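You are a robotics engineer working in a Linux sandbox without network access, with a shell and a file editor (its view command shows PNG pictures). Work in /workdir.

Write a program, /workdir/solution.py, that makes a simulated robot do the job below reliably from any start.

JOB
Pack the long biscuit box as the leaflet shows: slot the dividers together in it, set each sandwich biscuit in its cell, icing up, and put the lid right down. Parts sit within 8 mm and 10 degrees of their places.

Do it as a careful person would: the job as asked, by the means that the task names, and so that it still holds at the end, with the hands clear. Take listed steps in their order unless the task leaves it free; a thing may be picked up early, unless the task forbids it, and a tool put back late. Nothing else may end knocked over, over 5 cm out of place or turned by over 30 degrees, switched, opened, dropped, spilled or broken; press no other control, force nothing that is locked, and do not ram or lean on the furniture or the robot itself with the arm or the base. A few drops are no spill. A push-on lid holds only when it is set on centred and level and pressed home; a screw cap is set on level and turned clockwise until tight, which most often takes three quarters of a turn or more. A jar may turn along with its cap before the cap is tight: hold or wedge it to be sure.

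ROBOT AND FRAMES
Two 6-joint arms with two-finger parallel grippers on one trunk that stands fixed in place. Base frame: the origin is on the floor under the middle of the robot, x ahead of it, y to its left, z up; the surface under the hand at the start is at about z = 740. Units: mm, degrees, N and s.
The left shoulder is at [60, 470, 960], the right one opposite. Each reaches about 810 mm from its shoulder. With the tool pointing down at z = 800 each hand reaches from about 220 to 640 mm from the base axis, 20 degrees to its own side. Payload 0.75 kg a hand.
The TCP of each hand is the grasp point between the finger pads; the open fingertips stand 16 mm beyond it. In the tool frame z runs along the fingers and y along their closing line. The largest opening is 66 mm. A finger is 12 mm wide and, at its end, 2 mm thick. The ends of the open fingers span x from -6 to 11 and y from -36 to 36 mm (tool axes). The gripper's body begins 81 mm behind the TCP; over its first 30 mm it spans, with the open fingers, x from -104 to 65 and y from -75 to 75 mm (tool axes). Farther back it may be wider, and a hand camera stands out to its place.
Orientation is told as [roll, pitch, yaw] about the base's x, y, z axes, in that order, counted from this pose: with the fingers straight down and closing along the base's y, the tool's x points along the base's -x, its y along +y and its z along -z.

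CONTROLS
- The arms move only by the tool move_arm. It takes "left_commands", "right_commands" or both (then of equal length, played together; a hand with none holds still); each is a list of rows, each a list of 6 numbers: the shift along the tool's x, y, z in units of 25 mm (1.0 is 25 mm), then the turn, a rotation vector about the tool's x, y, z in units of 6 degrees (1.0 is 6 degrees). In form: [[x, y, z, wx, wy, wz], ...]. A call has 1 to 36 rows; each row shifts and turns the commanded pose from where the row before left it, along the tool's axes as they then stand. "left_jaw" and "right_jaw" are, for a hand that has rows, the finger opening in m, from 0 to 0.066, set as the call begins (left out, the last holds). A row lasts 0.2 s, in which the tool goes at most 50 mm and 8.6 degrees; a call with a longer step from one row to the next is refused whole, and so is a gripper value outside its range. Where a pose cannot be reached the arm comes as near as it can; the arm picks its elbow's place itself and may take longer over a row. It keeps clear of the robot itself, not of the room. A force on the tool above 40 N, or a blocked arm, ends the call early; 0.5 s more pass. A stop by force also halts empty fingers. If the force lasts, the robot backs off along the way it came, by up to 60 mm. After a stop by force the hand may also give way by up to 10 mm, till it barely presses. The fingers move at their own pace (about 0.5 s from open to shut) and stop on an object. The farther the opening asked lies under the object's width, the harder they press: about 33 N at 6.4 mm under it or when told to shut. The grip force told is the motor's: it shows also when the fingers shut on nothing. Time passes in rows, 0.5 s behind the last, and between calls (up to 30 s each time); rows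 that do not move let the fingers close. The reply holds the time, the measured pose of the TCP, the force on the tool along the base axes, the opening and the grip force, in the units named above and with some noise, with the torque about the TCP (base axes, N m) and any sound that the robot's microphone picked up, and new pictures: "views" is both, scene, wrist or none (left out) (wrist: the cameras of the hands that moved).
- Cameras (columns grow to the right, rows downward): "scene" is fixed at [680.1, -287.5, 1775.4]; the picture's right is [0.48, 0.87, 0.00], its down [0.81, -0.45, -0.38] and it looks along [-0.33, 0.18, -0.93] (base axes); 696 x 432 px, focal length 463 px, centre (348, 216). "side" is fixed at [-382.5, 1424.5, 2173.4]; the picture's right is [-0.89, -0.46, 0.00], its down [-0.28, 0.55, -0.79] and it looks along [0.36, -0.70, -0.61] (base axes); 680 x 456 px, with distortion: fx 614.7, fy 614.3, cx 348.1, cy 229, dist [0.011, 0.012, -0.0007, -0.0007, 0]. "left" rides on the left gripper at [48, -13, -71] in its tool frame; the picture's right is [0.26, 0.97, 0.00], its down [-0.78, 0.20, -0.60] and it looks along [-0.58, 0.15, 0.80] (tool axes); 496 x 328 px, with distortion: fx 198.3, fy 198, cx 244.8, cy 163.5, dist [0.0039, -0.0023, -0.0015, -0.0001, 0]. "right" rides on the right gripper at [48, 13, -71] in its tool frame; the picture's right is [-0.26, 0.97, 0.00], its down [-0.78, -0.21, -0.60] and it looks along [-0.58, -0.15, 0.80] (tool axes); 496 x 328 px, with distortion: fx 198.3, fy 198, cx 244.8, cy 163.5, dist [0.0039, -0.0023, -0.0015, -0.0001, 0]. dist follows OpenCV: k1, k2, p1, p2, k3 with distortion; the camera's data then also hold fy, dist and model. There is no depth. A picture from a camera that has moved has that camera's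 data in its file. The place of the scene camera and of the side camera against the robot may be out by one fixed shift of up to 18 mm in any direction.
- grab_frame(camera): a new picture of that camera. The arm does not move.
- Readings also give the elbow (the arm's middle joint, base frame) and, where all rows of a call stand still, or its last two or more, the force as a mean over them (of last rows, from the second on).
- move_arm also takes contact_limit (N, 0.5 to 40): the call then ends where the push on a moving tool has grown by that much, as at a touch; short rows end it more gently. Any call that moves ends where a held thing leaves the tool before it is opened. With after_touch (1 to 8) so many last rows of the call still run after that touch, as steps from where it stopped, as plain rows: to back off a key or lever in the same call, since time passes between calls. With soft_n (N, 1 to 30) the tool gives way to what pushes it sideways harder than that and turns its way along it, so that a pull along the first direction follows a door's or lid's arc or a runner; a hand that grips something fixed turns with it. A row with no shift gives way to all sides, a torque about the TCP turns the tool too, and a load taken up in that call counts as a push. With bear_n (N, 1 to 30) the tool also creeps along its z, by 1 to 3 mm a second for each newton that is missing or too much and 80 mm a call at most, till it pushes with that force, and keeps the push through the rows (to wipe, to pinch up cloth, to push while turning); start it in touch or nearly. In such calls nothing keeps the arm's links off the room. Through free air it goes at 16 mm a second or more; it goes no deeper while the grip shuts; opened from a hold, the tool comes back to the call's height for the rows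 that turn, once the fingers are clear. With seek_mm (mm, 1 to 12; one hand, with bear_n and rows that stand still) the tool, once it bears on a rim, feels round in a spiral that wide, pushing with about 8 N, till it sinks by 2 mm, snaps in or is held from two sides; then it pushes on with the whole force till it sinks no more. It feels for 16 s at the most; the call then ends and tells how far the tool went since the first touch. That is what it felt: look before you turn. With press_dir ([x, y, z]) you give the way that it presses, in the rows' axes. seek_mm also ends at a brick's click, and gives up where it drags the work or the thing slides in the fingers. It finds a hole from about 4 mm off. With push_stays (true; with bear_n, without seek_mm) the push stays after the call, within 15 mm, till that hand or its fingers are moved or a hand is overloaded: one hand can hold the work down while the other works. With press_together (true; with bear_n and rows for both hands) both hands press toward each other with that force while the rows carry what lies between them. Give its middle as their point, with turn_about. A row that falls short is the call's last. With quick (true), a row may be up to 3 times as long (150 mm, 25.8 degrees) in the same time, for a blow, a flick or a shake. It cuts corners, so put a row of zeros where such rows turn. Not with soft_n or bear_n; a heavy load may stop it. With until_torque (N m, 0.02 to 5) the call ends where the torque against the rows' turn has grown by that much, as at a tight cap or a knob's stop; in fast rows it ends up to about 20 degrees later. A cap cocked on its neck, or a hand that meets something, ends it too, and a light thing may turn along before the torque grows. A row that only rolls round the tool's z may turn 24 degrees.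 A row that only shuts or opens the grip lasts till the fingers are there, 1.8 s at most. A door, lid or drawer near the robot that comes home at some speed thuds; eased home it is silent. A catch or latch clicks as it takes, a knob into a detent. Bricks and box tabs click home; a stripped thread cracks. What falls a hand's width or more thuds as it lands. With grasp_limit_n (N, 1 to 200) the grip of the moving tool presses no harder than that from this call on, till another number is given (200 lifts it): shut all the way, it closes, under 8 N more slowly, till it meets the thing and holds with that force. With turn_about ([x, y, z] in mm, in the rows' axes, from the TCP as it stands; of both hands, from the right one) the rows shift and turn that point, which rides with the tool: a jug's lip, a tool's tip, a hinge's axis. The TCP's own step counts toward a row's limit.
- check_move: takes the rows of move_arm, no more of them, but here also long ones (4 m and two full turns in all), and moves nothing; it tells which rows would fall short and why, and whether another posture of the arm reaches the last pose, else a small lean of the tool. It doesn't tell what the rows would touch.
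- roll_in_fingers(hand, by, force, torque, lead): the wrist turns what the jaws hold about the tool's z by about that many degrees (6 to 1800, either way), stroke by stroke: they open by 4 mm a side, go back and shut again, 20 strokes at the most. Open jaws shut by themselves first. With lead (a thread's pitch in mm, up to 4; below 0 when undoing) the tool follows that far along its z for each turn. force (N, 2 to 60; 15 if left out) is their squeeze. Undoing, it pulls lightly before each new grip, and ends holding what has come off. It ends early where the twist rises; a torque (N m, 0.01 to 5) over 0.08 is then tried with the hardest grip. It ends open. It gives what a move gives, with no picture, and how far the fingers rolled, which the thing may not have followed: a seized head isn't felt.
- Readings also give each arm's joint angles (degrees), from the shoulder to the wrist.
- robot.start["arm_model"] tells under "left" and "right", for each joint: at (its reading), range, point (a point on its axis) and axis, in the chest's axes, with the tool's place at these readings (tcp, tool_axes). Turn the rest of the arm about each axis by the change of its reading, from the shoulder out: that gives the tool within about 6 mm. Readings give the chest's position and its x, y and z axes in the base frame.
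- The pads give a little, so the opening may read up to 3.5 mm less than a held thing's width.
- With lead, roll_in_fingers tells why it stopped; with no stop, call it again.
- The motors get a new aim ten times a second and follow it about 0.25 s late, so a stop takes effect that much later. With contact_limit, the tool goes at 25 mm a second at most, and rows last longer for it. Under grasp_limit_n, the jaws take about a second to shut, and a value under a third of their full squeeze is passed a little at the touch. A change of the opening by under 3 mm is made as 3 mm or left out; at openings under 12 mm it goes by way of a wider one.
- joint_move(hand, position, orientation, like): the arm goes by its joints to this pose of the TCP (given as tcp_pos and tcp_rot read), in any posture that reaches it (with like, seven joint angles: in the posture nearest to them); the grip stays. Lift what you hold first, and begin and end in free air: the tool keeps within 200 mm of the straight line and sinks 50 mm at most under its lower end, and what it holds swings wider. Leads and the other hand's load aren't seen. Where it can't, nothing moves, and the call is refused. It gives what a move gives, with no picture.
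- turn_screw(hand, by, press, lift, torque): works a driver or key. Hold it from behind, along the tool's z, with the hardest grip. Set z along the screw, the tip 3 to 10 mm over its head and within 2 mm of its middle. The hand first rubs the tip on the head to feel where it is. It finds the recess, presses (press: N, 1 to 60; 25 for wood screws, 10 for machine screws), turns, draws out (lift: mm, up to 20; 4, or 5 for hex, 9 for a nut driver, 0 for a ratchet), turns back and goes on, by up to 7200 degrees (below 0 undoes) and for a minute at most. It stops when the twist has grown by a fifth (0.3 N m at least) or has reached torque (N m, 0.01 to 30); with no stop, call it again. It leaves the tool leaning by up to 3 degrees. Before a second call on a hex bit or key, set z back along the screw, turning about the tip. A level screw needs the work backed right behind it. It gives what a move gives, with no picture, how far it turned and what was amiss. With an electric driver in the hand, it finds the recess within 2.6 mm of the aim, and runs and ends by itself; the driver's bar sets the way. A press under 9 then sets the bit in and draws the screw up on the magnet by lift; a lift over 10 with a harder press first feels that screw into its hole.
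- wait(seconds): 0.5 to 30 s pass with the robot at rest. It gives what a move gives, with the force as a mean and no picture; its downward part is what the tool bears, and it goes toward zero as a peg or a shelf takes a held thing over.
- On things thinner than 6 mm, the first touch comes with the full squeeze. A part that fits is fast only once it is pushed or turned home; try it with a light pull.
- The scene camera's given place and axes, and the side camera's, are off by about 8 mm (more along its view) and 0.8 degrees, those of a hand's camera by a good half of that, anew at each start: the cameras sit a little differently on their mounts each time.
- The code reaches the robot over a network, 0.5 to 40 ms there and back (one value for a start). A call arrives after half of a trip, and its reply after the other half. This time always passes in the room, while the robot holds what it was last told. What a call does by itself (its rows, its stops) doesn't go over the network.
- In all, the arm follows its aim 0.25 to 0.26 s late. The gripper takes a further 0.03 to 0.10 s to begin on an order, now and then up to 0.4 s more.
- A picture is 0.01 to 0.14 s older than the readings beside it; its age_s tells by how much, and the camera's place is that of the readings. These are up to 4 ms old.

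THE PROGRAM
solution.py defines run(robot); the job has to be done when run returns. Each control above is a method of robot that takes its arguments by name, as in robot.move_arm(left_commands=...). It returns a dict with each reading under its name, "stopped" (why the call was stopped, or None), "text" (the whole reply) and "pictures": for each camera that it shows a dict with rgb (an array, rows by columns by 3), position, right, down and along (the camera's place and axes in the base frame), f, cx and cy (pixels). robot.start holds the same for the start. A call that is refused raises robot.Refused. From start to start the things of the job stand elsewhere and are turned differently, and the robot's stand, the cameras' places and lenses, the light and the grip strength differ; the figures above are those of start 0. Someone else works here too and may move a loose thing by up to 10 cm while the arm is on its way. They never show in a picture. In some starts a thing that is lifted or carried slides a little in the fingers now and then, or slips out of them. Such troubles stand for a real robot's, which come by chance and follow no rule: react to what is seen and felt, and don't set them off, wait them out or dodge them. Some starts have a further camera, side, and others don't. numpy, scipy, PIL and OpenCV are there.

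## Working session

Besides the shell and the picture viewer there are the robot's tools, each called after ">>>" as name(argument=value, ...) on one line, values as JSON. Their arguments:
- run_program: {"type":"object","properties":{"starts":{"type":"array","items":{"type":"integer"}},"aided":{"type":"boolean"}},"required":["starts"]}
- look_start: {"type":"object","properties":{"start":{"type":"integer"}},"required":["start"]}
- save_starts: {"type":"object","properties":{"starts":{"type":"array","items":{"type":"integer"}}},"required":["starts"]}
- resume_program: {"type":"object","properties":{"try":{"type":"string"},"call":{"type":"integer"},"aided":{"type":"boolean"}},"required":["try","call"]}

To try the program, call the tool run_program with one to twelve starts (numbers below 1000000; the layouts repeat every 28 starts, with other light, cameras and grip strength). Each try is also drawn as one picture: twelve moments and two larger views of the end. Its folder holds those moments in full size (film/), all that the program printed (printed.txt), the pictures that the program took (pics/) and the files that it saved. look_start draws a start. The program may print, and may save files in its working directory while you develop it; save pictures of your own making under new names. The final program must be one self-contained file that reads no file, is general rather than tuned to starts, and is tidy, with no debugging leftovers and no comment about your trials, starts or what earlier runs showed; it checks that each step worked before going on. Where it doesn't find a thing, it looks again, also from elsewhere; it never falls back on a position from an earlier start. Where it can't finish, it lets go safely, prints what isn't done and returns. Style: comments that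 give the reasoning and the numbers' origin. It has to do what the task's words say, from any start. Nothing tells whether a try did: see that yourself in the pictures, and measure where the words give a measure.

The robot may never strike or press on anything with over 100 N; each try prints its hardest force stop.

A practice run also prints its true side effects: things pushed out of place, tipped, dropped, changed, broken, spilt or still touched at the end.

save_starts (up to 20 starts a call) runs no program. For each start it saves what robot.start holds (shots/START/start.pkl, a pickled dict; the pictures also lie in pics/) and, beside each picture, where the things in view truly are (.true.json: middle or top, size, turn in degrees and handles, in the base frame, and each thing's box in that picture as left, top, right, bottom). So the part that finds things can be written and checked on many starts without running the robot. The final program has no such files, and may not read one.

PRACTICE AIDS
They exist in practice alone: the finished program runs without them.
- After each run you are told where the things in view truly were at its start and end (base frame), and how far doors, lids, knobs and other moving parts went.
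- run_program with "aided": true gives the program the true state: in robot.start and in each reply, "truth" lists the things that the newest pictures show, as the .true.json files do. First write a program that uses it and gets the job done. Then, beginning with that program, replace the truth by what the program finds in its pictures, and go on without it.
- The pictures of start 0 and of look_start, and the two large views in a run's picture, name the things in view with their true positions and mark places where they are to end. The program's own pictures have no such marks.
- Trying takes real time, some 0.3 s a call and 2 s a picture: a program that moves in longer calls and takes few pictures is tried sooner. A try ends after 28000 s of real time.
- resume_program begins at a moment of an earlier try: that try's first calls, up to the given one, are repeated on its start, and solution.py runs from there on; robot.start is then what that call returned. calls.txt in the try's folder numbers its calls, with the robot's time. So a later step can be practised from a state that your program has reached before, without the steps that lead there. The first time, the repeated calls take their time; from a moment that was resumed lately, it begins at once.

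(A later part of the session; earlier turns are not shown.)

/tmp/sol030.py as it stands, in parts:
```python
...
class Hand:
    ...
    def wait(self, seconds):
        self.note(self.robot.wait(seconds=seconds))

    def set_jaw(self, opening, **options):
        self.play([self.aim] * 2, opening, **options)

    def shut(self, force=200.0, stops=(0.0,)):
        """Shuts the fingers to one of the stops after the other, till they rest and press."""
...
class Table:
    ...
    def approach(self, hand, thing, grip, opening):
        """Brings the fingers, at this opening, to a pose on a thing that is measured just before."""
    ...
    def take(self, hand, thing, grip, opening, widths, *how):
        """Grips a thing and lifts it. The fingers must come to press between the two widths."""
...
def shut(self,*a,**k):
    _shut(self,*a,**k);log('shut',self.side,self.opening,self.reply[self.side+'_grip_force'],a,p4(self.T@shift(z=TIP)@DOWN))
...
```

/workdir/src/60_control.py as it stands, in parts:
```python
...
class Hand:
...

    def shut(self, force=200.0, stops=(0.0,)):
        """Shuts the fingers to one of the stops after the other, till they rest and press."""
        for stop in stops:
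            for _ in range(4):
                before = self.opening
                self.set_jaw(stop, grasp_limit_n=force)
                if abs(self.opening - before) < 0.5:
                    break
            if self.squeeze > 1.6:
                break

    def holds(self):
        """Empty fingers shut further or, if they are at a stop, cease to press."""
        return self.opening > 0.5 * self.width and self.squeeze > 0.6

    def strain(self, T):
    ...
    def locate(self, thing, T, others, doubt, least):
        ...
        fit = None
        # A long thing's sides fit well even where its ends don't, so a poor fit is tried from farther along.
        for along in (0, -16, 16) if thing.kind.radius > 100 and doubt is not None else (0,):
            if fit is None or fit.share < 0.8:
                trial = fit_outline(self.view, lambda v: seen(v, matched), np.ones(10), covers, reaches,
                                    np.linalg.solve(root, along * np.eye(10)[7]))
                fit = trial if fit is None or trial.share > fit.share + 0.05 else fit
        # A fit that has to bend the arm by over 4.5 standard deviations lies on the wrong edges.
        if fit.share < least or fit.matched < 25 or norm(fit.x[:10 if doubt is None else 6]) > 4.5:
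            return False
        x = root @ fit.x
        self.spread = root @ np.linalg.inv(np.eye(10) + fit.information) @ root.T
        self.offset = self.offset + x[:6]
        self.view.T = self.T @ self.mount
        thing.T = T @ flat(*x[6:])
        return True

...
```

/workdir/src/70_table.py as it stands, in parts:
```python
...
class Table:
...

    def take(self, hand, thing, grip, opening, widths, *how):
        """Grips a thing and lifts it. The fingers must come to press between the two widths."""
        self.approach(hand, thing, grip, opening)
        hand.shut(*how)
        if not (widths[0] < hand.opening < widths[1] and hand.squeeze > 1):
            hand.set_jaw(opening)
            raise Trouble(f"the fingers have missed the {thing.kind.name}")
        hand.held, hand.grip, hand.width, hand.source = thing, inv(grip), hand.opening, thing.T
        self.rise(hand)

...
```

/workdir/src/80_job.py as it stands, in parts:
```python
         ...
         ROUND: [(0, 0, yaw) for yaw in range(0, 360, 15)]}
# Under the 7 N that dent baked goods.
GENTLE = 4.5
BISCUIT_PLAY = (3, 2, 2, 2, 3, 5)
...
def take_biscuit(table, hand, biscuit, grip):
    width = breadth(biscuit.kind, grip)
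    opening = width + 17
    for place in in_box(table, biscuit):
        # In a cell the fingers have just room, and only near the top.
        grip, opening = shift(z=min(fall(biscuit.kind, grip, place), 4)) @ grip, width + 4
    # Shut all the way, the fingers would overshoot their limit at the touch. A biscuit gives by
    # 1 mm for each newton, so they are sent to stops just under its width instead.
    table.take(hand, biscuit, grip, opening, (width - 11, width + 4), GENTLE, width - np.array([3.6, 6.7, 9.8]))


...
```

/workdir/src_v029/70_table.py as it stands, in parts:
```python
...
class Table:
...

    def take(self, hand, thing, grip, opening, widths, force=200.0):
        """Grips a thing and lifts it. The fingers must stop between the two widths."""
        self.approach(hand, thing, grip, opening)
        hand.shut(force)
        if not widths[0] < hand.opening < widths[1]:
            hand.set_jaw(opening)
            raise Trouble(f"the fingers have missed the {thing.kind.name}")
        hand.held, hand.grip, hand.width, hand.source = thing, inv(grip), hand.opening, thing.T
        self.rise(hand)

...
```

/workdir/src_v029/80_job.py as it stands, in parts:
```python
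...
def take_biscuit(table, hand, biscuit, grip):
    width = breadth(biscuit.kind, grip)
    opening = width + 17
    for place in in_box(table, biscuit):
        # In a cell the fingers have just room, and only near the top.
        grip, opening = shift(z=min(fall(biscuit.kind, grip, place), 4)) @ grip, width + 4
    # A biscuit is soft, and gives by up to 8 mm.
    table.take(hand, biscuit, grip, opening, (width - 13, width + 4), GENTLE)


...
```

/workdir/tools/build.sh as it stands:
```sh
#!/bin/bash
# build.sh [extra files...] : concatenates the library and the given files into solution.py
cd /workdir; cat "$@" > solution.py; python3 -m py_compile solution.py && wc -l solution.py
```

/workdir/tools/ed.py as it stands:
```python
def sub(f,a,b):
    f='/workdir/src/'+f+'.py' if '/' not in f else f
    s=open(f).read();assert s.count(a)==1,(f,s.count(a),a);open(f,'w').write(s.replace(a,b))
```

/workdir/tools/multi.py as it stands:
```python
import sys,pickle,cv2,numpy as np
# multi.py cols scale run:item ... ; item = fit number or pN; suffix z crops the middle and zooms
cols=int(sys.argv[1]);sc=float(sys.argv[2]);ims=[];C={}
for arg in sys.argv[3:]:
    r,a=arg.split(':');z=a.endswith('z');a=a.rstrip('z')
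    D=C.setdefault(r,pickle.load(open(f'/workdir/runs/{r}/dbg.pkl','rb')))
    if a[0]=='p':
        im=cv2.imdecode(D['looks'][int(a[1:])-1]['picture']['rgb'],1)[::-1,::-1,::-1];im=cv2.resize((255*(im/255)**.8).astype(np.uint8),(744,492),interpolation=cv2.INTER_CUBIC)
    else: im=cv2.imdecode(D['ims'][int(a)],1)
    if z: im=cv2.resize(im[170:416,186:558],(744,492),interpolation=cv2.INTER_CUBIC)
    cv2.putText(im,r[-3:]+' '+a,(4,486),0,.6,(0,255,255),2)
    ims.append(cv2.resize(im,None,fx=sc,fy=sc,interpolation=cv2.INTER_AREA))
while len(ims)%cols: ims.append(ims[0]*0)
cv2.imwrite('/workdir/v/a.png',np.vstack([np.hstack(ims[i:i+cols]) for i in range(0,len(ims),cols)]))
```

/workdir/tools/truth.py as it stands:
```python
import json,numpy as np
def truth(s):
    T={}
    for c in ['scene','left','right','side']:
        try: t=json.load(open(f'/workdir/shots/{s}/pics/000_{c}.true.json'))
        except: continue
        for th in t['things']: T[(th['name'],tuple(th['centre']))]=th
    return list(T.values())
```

```bash
cd /workdir; cat tools/ed.py; cat > /tmp/e.py <<'E'
exec(open('tools/ed.py').read())
sub('60_control','''    def shut(self, force=200.0, stops=(0.0,)):
        """Shuts the fingers to one of the stops after the other, till they rest and press."""
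        for stop in stops:
            for _ in range(4):
                before = self.opening
                self.set_jaw(stop, grasp_limit_n=force)
                if abs(self.opening - before) < 0.5:
                    break
            if self.squeeze > 1.6:
                break

    def holds(self):
        """Empty fingers shut further or, if they are at a stop, cease to press."""
        return self.opening > 0.5 * self.width and self.squeeze > 0.6
''','''    def shut(self, force=200.0):
        """Shuts the fingers. Each order drives them a step further into a soft thing, so it is
        repeated only while they hardly press."""
        for _ in range(3):
            self.set_jaw(0.0, grasp_limit_n=force)
            self.wait(1.0)
            if self.squeeze > 0.8:
                break

    def holds(self):
        """Fingers that have lost their thing go on shutting."""
        return self.opening > 0.5 * self.width
''')
sub('70_table','''    def take(self, hand, thing, grip, opening, widths, *how):
        """Grips a thing and lifts it. The fingers must come to press between the two widths."""
        self.approach(hand, thing, grip, opening)
        hand.shut(*how)
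        if not (widths[0] < hand.opening < widths[1] and hand.squeeze > 1):''','''    def take(self, hand, thing, grip, opening, widths, force=200.0):
        """Grips a thing and lifts it. The fingers must stop between the two widths."""
        self.approach(hand, thing, grip, opening)
        hand.shut(force)
        if not widths[0] < hand.opening < widths[1]:''')
sub('80_job','''# Under the 7 N that dent baked goods.
GENTLE = 4.5''','''# Well under the 7 N that dent baked goods, as the fingers pass their limit at the touch.
GENTLE = 2.5''')
sub('80_job','''    # Shut all the way, the fingers would overshoot their limit at the touch. A biscuit gives by
    # 1 mm for each newton, so they are sent to stops just under its width instead.
    table.take(hand, biscuit, grip, opening, (width - 11, width + 4), GENTLE, width - np.array([3.6, 6.7, 9.8]))''','''    # A biscuit is soft, and gives by up to 8 mm.
    table.take(hand, biscuit, grip, opening, (width - 13, width + 4), GENTLE)''')
E
python3 /tmp/e.py; cat src/50_things.py; grep -h -A3 BOTTOM runs/030_*/log.txt | grep fit | awk '{print $4,$5,$6}' | paste - - | head -50
```

```text
def sub(f,a,b):
    f='/workdir/src/'+f+'.py' if '/' not in f else f
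    s=open(f).read();assert s.count(a)==1,(f,s.count(a),a);open(f,'w').write(s.replace(a,b))
# ---------------------------------------------------------------------------------------------
# The things, as measured in the hands' cameras. Each has its origin under its middle, with z up,
# y along the box and x toward the box's back.
# ---------------------------------------------------------------------------------------------

RIM, FLOOR = 34.4, 3.6
CARD_HEIGHT = 26.0
PITCH = 52.0
LID_HEIGHT = 18.5
BISCUIT_HEIGHT = 20.5
MAT, TRAY = TABLE + 6, TABLE + 4


def frame(half_width, half_length, breadth, bottom, inner_bottom, top):
    """Four mitred walls."""
    corners = [(1, 1), (1, -1), (-1, -1), (-1, 1)]
    return [np.array([(sx * (half_width - inward), sy * (half_length - inward), z)
                      for sx, sy in (corners[i], corners[i - 1])
                      for inward, z in ((0, bottom), (0, top), (breadth, inner_bottom), (breadth, top))])
            for i in range(4)]


def ring(half_width, half_length):
    return [(sx * half_width, sy * half_length) for sx, sy in ((1, 1), (1, -1), (-1, -1), (-1, 1), (1, 1))]


class Kind:
    """What one sort of thing looks like, and the turn (period) that leaves it the same.

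    For search(), its colour shows at the heights levels along the lines on, and not along the
    lines off.
    """

    def __init__(self, name, shape, period, levels, on, off):
        self.name, self.shape, self.period = name, shape, period
        self.levels, self.on, self.off = levels, on, off
        self.radius = norm(shape.corners[:, :2]).max()


def biscuit_kind(name, colour, period, radius):
    """A biscuit is known by its icing, whose radius is given over the angle from the back."""
    angles = np.arange(-177.5, 180, 5)
    rim = np.c_[np.cos(np.radians(angles)), np.sin(np.radians(angles)), 0 * angles] * radius(angles)[:, None]
    tangents = np.roll(rim, -1, axis=0) - np.roll(rim, 1, axis=0)
    tangents /= norm(tangents)[:, None]
    top = np.array([0, 0, BISCUIT_HEIGHT])
    # The baked part stands out by 1.3 mm round the icing.
    body = np.vstack([1.07 * rim[::6], 1.07 * rim[::6] + top])
    shape = Contour(colour, body, rim + top, tangents, rim + top + np.cross((0, 0, 1), tangents))
    loop = np.vstack([rim, rim[:1]])[:, :2]
    return Kind(name, shape, period, [BISCUIT_HEIGHT], [0.4 * loop, 0.75 * loop], [1.35 * loop])


BOX = Kind("box", Shape("pink", frame(53.5, 131.5, 2.5, 0, FLOOR, RIM)), 180, [RIM - 2, RIM - 16],
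           [ring(52, 130)], [ring(42, 120), ring(62, 140)])
RIBBON = [block(-57, 57, -8, 8, LID_HEIGHT, LID_HEIGHT + 1), block(-19, 19, -25, 25, LID_HEIGHT, LID_HEIGHT + 15)]
LID = Kind("lid", Shape("pink", frame(57, 135, 2, 0, 0, LID_HEIGHT)
                        + frame(57, 135, 10.3, LID_HEIGHT - 1.5, LID_HEIGHT - 1.5, LID_HEIGHT), RIBBON),
           180, [LID_HEIGHT], [ring(52, 130)], [ring(36, 114), ring(68, 146)])
ZIGZAG = np.array([(-50, 127), (0, 127), (0, -127), (50, -127)])
LONG = Kind("long divider", Shape("card", [block(-1, 1, -128, 128, 0, CARD_HEIGHT),
                                           block(-50, 0, 126, 128, 0, CARD_HEIGHT),
                                           block(0, 50, -128, -126, 0, CARD_HEIGHT)]),
            180, [CARD_HEIGHT - 2, CARD_HEIGHT - 12], [ZIGZAG], [ZIGZAG + 9, ZIGZAG - 9])
SHORT = Kind("short divider", Shape("card", [block(-50, 50, -1, 1, 0, CARD_HEIGHT)]),
             180, [CARD_HEIGHT - 2, CARD_HEIGHT - 12], [[(-48, 0), (48, 0)]],
             [[(-48, 9), (48, 9)], [(-48, -9), (48, -9)], [(57, 0), (90, 0)], [(-57, 0), (-90, 0)]])
HEART = biscuit_kind("heart", "rose", 360, lambda a: np.interp(
    np.abs(a), np.arange(0, 181, 10), [10.0, 12.0, 16.2, 18.9, 20.5, 21.1, 20.6, 19.4, 17.9, 16.3, 14.8,
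                                       13.7, 13.05, 12.8, 12.8, 13.2, 13.9, 15.2, 16.8]))
FLOWER = biscuit_kind("flower", "green", 60, lambda a: 14.65 + 3.55 * np.abs(np.sin(np.radians(3 * a))) ** 1.4)
ROUND = biscuit_kind("round biscuit", "lilac", 30, lambda a: 17.4 + 0.33 * np.cos(np.radians(12 * a)))
BISCUITS = HEART, FLOWER, ROUND


def breadth(kind, tool):
    """The width of a thing along the closing line of a tool pose on it."""
    return np.ptp(apply(inv(tool), kind.shape.corners)[:, 1])


class Thing:
    """A thing at the pose T, whose height may be out by level_doubt. Once packed, it has a seat."""

    def __init__(self, kind, T, level_doubt=0.5):
        self.kind, self.T, self.level_doubt, self.seat = kind, T, level_doubt, None


def facing(kind, T, yaw):
    """Of the poses in which a thing looks just as at T, the one turned nearest to yaw."""
    return T @ turn("z", yaw + wrap(yaw_of(T) - yaw, kind.period) - yaw_of(T))


def search(view, kind, base, middle, radius, grid=2.0):
    """Likely poses of a kind of thing that stands on the level base, the best first.

    The picture is laid flat at each of the kind's levels. Only over the thing's footprint does
    its colour show at all of them, and that map is matched with the footprint at every turn.
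    """
    half = int((kind.radius + 45) / grid)
    steps = np.arange(-2 * (half + int(radius / grid)), 2 * (half + int(radius / grid)) + 1) * grid / 2
    x, y = np.meshgrid(middle[0] + steps, middle[1] + steps, indexing="ij")
    pixels = [view.pixels(np.stack([x, y, 0 * x + base + z], axis=-1)) for z in kind.levels]
    seen = np.all([view.shows(p) for p in pixels], axis=0).astype(np.float32)
    colour = np.min([sample(view.share(kind.shape.colour), p) for p in pixels], axis=0) * seen
    slack = 3 if kind.radius < 30 else 5
    maps = cv2.dilate(colour, np.ones((slack, slack), np.uint8))[::2, ::2], colour[::2, ::2]
    seen = np.ascontiguousarray(seen[::2, ::2])
    yaws = np.arange(0, kind.period, min(np.degrees(4.0 / kind.radius), 10)) - kind.period / 2
    best, best_yaw = -1.0, 0.0
    for yaw in yaws:
        means = []
        for lines, image in zip((kind.on, kind.off), maps):
            stencil = np.zeros((2 * half + 1, 2 * half + 1), np.float32)
            cv2.polylines(stencil, [np.round((np.array(line) @ turn("z", yaw)[:2, :2].T / grid + half)[:, ::-1])
                                    .astype(np.int32) for line in lines], False, 1.0)
            total, visible = (cv2.matchTemplate(np.ascontiguousarray(m), stencil / stencil.sum(), cv2.TM_CCORR)
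                              for m in (image * seen, seen))
            # A thing that is partly out of sight is judged by the part that shows.
            means.append(total / np.maximum(visible, 0.6))
        score = means[0] - 1.5 * means[1]
        best, best_yaw = np.maximum(best, score), np.where(score > best, yaw, best_yaw)
    peaks = np.argwhere((best == cv2.dilate(best, np.ones((21, 21), np.uint8))) & (best > 0.15))
    found = [(best[i, j], flat(x[2 * (i + half), 0], y[0, 2 * (j + half)], base, best_yaw[i, j])) for i, j in peaks]
    return sorted(found, key=lambda f: -f[0])

heart m41 s0.73	heart m41 s0.75
flower m52 s0.87	flower m53 s0.93
round biscuit m57	round biscuit m58
heart m25 s0.68	heart m26 s0.68
flower m52 s0.90	flower m55 s0.87
flower m51 s0.88	flower m52 s0.90
heart m49 s0.82	heart m44 s0.81
round biscuit m47	round biscuit m49
flower m54 s0.90	flower m53 s0.88
heart m31 s0.79	heart m31 s0.72
heart m21 s0.51	heart m24 s0.41
flower m55 s0.90	flower m54 s0.90
round biscuit m52	round biscuit m52
heart m22 s0.56	heart m23 s0.61
flower m51 s0.86	flower m49 s0.88
flower m54 s0.93	flower m56 s0.92
heart m41 s0.67	heart m43 s0.70
round biscuit m42	round biscuit m42
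flower m54 s0.87	flower m58 s0.94
heart m33 s0.69	heart m30 s0.62
heart m35 s0.54	heart m36 s0.56
flower m55 s0.92	flower m59 s0.97
round biscuit m49	round biscuit m50
heart m32 s0.73	heart m35 s0.88
flower m49 s0.86	flower m48 s0.87
flower m54 s0.96	flower m55 s0.98
heart m43 s0.77	heart m47 s0.82
round biscuit m48	round biscuit m45
flower m44 s0.73	flower m46 s0.77
heart m37 s0.82	heart m37 s0.80
heart m25 s0.53	heart m33 s0.67
flower m54 s0.93	flower m54 s0.89
round biscuit m53	round biscuit m53
```

```bash
cd /workdir; grep -h -A1 BOTTOM runs/030_*/log.txt | grep fit | sed 's/.*locate_held//' | cut -c1-100 | head -36; grep -n -B1 -A0 "TROUBLE" runs/030_start94/log.txt | cut -c1-170 | head -50
```

```text
   fit 105 <genexpr> heart m41 s0.73 pic 39 [-0.02 -0.12 -0.38  0.25  0.45  1.23]
   fit 120 <genexpr> flower m52 s0.87 pic 43 [-0.18  0.01 -0.15 -0.09  0.84  0.32]
   fit 144 <genexpr> round biscuit m57 s0.89 pic 48 [-0.21 -0.09 -0.36 -0.1  -0.28 -0.78]
   fit 180 <genexpr> heart m25 s0.68 pic 55 [ 0.08 -0.69  0.04  0.2  -0.37 -1.77]
   fit 202 <genexpr> flower m52 s0.90 pic 63 [-0.78 -0.24  0.31  0.56 -0.52 -0.04]
   fit 215 <genexpr> flower m51 s0.88 pic 67 [-0.26  0.18 -0.06 -0.39 -0.07  0.01]
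   fit 228 <genexpr> heart m49 s0.82 pic 71 [-0.41  0.69 -0.14 -0.42  0.26  2.92]
   fit 247 <genexpr> round biscuit m47 s0.81 pic 75 [-0.23  0.1   0.26  0.08 -0.05 -1.19]
   fit 267 <genexpr> flower m54 s0.90 pic 80 [-0.54  0.13  0.6  -0.24 -0.7  -0.38]
   fit 287 <genexpr> heart m31 s0.79 pic 86 [-0.22 -0.2  -0.22 -0.23 -0.12  1.37]
   fit 97 <genexpr> heart m21 s0.51 pic 39 [ 0.06  0.3   0.07 -0.02 -0.09  1.01]
   fit 113 <genexpr> flower m55 s0.90 pic 44 [ 0.28 -0.05 -0.71 -0.03  0.04  0.18]
   fit 132 <genexpr> round biscuit m52 s0.91 pic 48 [ 0.19 -0.14 -0.58 -0.36  0.07 -0.35]
   fit 166 <genexpr> heart m22 s0.56 pic 55 [ 0.12  0.55  0.01 -0.01  0.07  1.33]
   fit 193 <genexpr> flower m51 s0.86 pic 64 [ 0.34  0.21 -0.95 -0.48 -0.51 -0.1 ]
   fit 212 <genexpr> flower m54 s0.93 pic 70 [-0.57  0.05  0.6   0.13 -0.75 -1.1 ]
   fit 229 <genexpr> heart m41 s0.67 pic 74 [-0.1  -0.01 -0.13 -0.08 -0.03  0.22]
   fit 255 <genexpr> round biscuit m42 s0.81 pic 79 [ 0.21 -0.03 -0.63 -0.5  -0.17 -0.17]
   fit 277 <genexpr> flower m54 s0.87 pic 85 [-0.73 -0.23  0.56 -0.38 -0.2  -0.65]
   fit 302 <genexpr> heart m33 s0.69 pic 92 [-0.18  0.1   0.03 -0.05 -0.02  1.07]
   fit 113 <genexpr> heart m35 s0.54 pic 44 [ 0.02  0.44 -0.08 -0.25 -0.32 -2.73]
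   fit 126 <genexpr> flower m55 s0.92 pic 48 [-0.64  0.14  0.3   0.25 -0.45 -1.23]
   fit 147 <genexpr> round biscuit m49 s0.89 pic 52 [-0.28 -0.39  0.09 -0.29 -0.59 -0.03]
   fit 174 <genexpr> heart m32 s0.73 pic 61 [ 0.07  0.02 -0.05  0.09  0.46  0.44]
   fit 198 <genexpr> flower m49 s0.86 pic 69 [ 0.3   0.14 -0.76 -1.12 -0.11  0.1 ]
   fit 215 <genexpr> flower m54 s0.96 pic 73 [-0.78  0.24  0.32 -0.43  0.77 -0.81]
   fit 232 <genexpr> heart m43 s0.77 pic 77 [-0.09 -0.08 -0.4   0.11 -0.64  0.33]
   fit 253 <genexpr> round biscuit m48 s0.76 pic 81 [ 0.   -0.13 -0.48 -0.21 -0.07 -1.06]
   fit 291 <genexpr> flower m44 s0.73 pic 88 [-0.59  0.05  0.44  0.12 -0.36 -0.01]
   fit 315 <genexpr> heart m37 s0.82 pic 94 [-0.14  0.07 -0.22 -0.28 -0.49 -0.07]
   fit 130 <genexpr> heart m25 s0.53 pic 50 [-0.1  -0.08 -0.27 -0.07 -0.83  0.  ]
   fit 158 <genexpr> flower m54 s0.93 pic 59 [-0.48  0.1   0.68 -0.28 -0.78  0.39]
   fit 175 <genexpr> round biscuit m53 s0.93 pic 63 [ 0.37 -0.17 -0.87 -0.28  0.68  0.21]
347-      mv r by [ 0.    0.   44.67] err [ -0.78   0.78 -11.4 ] str 565 sag [-0.01 -0.89 -1.03 -0.22  0.29  0.22]
348:TROUBLE the heart has slipped out of the fingers
--
431-   fit 152 locate flower m0 s0.00 pic 55 
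432:TROUBLE the flower isn't where it was
--
563-shut right 28.1 0.2 (4.5, array([34.37, 31.27, 28.17])) [275.6 -22.8 748.0] yaw -3.54 tilt -0.20 0.22
564:TROUBLE the fingers have missed the heart
--
569-   fit 198 locate heart m43 s0.60 pic 71 
570:TROUBLE the heart isn't where it was
--
580-   fit 202 locate heart m20 s0.37 pic 73 
581:TROUBLE the heart isn't where it was
--
629-   fit 235 locate heart m22 s0.39 pic 80 
630:TROUBLE the heart isn't where it was
--
713-   fit 296 locate heart m22 s0.42 pic 90 
714:TROUBLE the heart isn't where it was
--
752-      -> heart [610.5 12.8 743.9] yaw -142.99 tilt 0.00 0.00 off [ 1.51 -0.18  0.13 -2.32 -2.53 -1.21]
753:TROUBLE there is no room on the table to hand a biscuit over
```

```bash
cd /workdir; sed -n 535,600p runs/030_start94/log.txt | cut -c1-190 | grep -v "^      mv"; python3 tools/multi.py 3 0.6 030_start94:193 030_start94:194 030_start94:196 030_start94:198 030_start94:202 030_start94:235
```

```text
look 67 left t=511.8 open 66.0 sq 0.1 [232.9 1.4 917.1] yaw 0.41 tilt 0.05 0.72
look 68 left t=516.5 open 66.0 sq 0.0 [440.8 256.2 787.9] yaw -39.95 tilt 0.33 -0.06
   fit 193 locate heart m64 s0.89 pic 68 
      -> heart [438.9 253.9 744.1] yaw 2.72 tilt 0.00 0.00 off [ 0.53 -0.37  0.27 -1.4   0.71  5.45]
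PLAY STOPPED stopped in row 2 (left hand): the held thing left the tool; the commanded pose is now the measured one []
PLAY STOPPED stopped in row 2 (left hand): the held thing left the tool; the commanded pose is now the measured one []
shut left 26.9 2.2 (4.5, array([30.86, 27.76, 24.66])) [441.2 257.9 754.7] yaw -41.38 tilt 0.07 0.47
look 69 left t=542.0 open 26.9 sq 2.3 [271.1 -18.1 802.8] yaw -43.96 tilt -0.73 0.47
   fit 194 <genexpr> heart m41 s0.68 pic 69 [-0.32  0.55  0.51 -0.06  1.07 -0.18]
   fit 195 <genexpr> heart m42 s0.70 pic 69 [-0.11  0.54  0.3   0.01  1.79 -0.  ]
look 70 right t=556.3 open 66.0 sq 0.1 [277.8 -20.6 782.6] yaw -0.27 tilt -0.21 0.21
   fit 196 locate heart m43 s0.60 pic 70 
      -> heart [268.5 -20.5 740.0] yaw -3.29 tilt 0.00 0.00 off [ 1.51 -0.39  0.01 -2.37 -2.59 -1.29]
shut right 28.1 0.2 (4.5, array([34.37, 31.27, 28.17])) [275.6 -22.8 748.0] yaw -3.54 tilt -0.20 0.22
TROUBLE the fingers have missed the heart
look 71 right t=572.0 open 66.0 sq 0.1 [276.7 -21.6 782.6] yaw -3.31 tilt -0.20 0.14
   fit 197 locate heart m15 s0.21 pic 71 
   fit 198 locate heart m43 s0.60 pic 71 
TROUBLE the heart isn't where it was
look 72 right t=575.8 open 66.0 sq 0.0 [225.7 -37.9 934.9] yaw 20.03 tilt -0.01 0.24
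   fit 199 locate heart m46 s0.64 pic 72 
   fit 200 locate heart m25 s0.78 pic 72 
      -> heart [441.3 -97.1 741.9] yaw -157.59 tilt 0.00 0.00 off [ 1.51 -0.29  0.07 -2.49 -2.55 -1.23]
look 73 right t=579.3 open 66.0 sq 0.0 [440.1 -101.7 788.1] yaw -21.47 tilt -0.36 -0.10
   fit 201 locate heart m23 s0.43 pic 73 
   fit 202 locate heart m20 s0.37 pic 73 
TROUBLE the heart isn't where it was
look 74 right t=582.1 open 66.0 sq 0.0 [398.8 -82.7 935.4] yaw -20.45 tilt 0.12 0.04
   fit 203 locate heart m32 s0.56 pic 74 
   fit 204 locate heart m29 s0.67 pic 74 
   fit 205 locate heart m26 s0.36 pic 74 
   fit 206 locate heart m28 s0.39 pic 74 
   fit 207 locate heart m24 s0.50 pic 74 
   fit 208 locate heart m29 s0.40 pic 74 
   fit 209 locate heart m26 s0.36 pic 74 
look 75 right t=586.4 open 66.0 sq 0.0 [404.8 -122.3 936.0] yaw 34.92 tilt -0.15 0.07
   fit 210 locate heart m26 s0.36 pic 75 
   fit 211 locate heart m30 s0.42 pic 75 
   fit 212 locate heart m36 s0.50 pic 75 
   fit 213 locate heart m30 s0.42 pic 75 
   fit 214 locate heart m39 s0.54 pic 75 
look 76 right t=592.4 open 66.0 sq 0.2 [437.6 -88.0 939.6] yaw -74.70 tilt -0.04 9.79
   fit 215 locate heart m44 s0.61 pic 76 
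```

View /workdir/v/a.png

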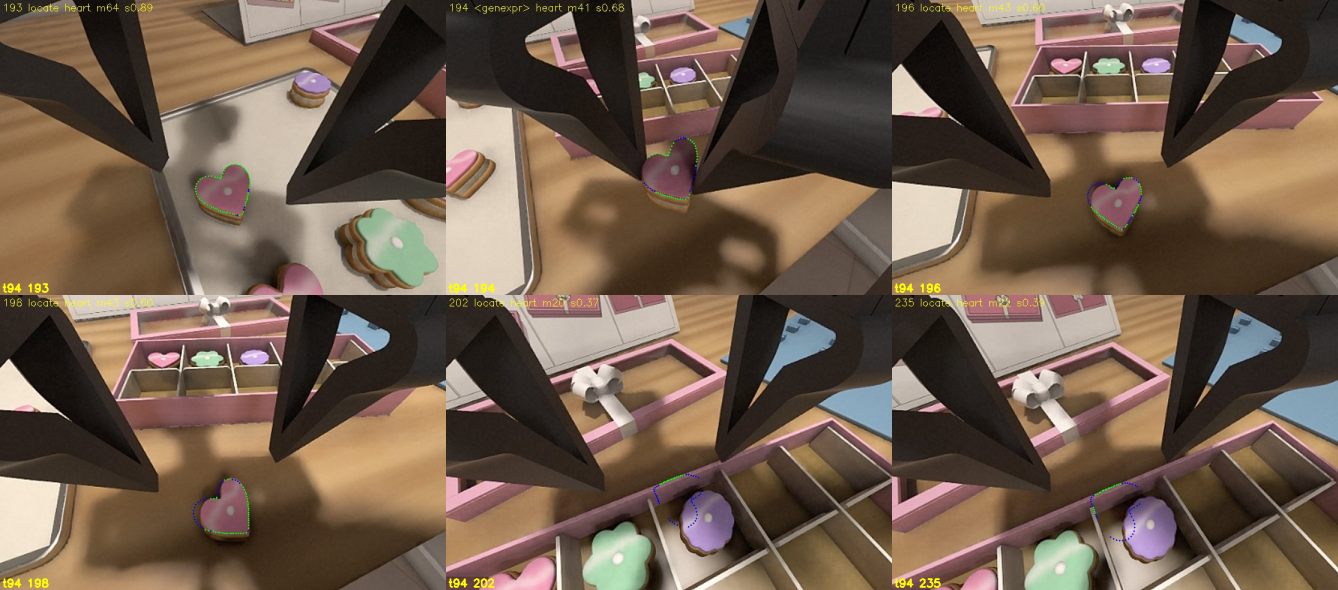

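```bash
cd /workdir; cat > /tmp/e.py <<'E'
exec(open('tools/ed.py').read())
sub('60_control','fit.matched < 25 or','fit.matched < max(25, 48 * least) or')
E
python3 /tmp/e.py; tools/build.sh src/*.py tools/debug.py; timeout 400 python3 tools/mock.py 5 2>&1 | tail -8
```

```text
1635 solution.py
MOCK release heart from 15.1
The box is packed and its lid is down.
mock 5: t=757 calls=444 pics=100 real=78 lo(-1,-2,-0) sh(0,79,0) sh(1,28,0) sh(-0,-76,-0) sh(1,-25,-0) he(-27,-102,1) fl(23,53,-0) ro(25,2,1) he(-26,53,-1) fl(-26,103,-0) fl(-27,-50,-0) he(25,-51,-0) ro(-26,0,-0) fl(23,-103,-1) he(25,104,0) li(-1,1,-0)
```

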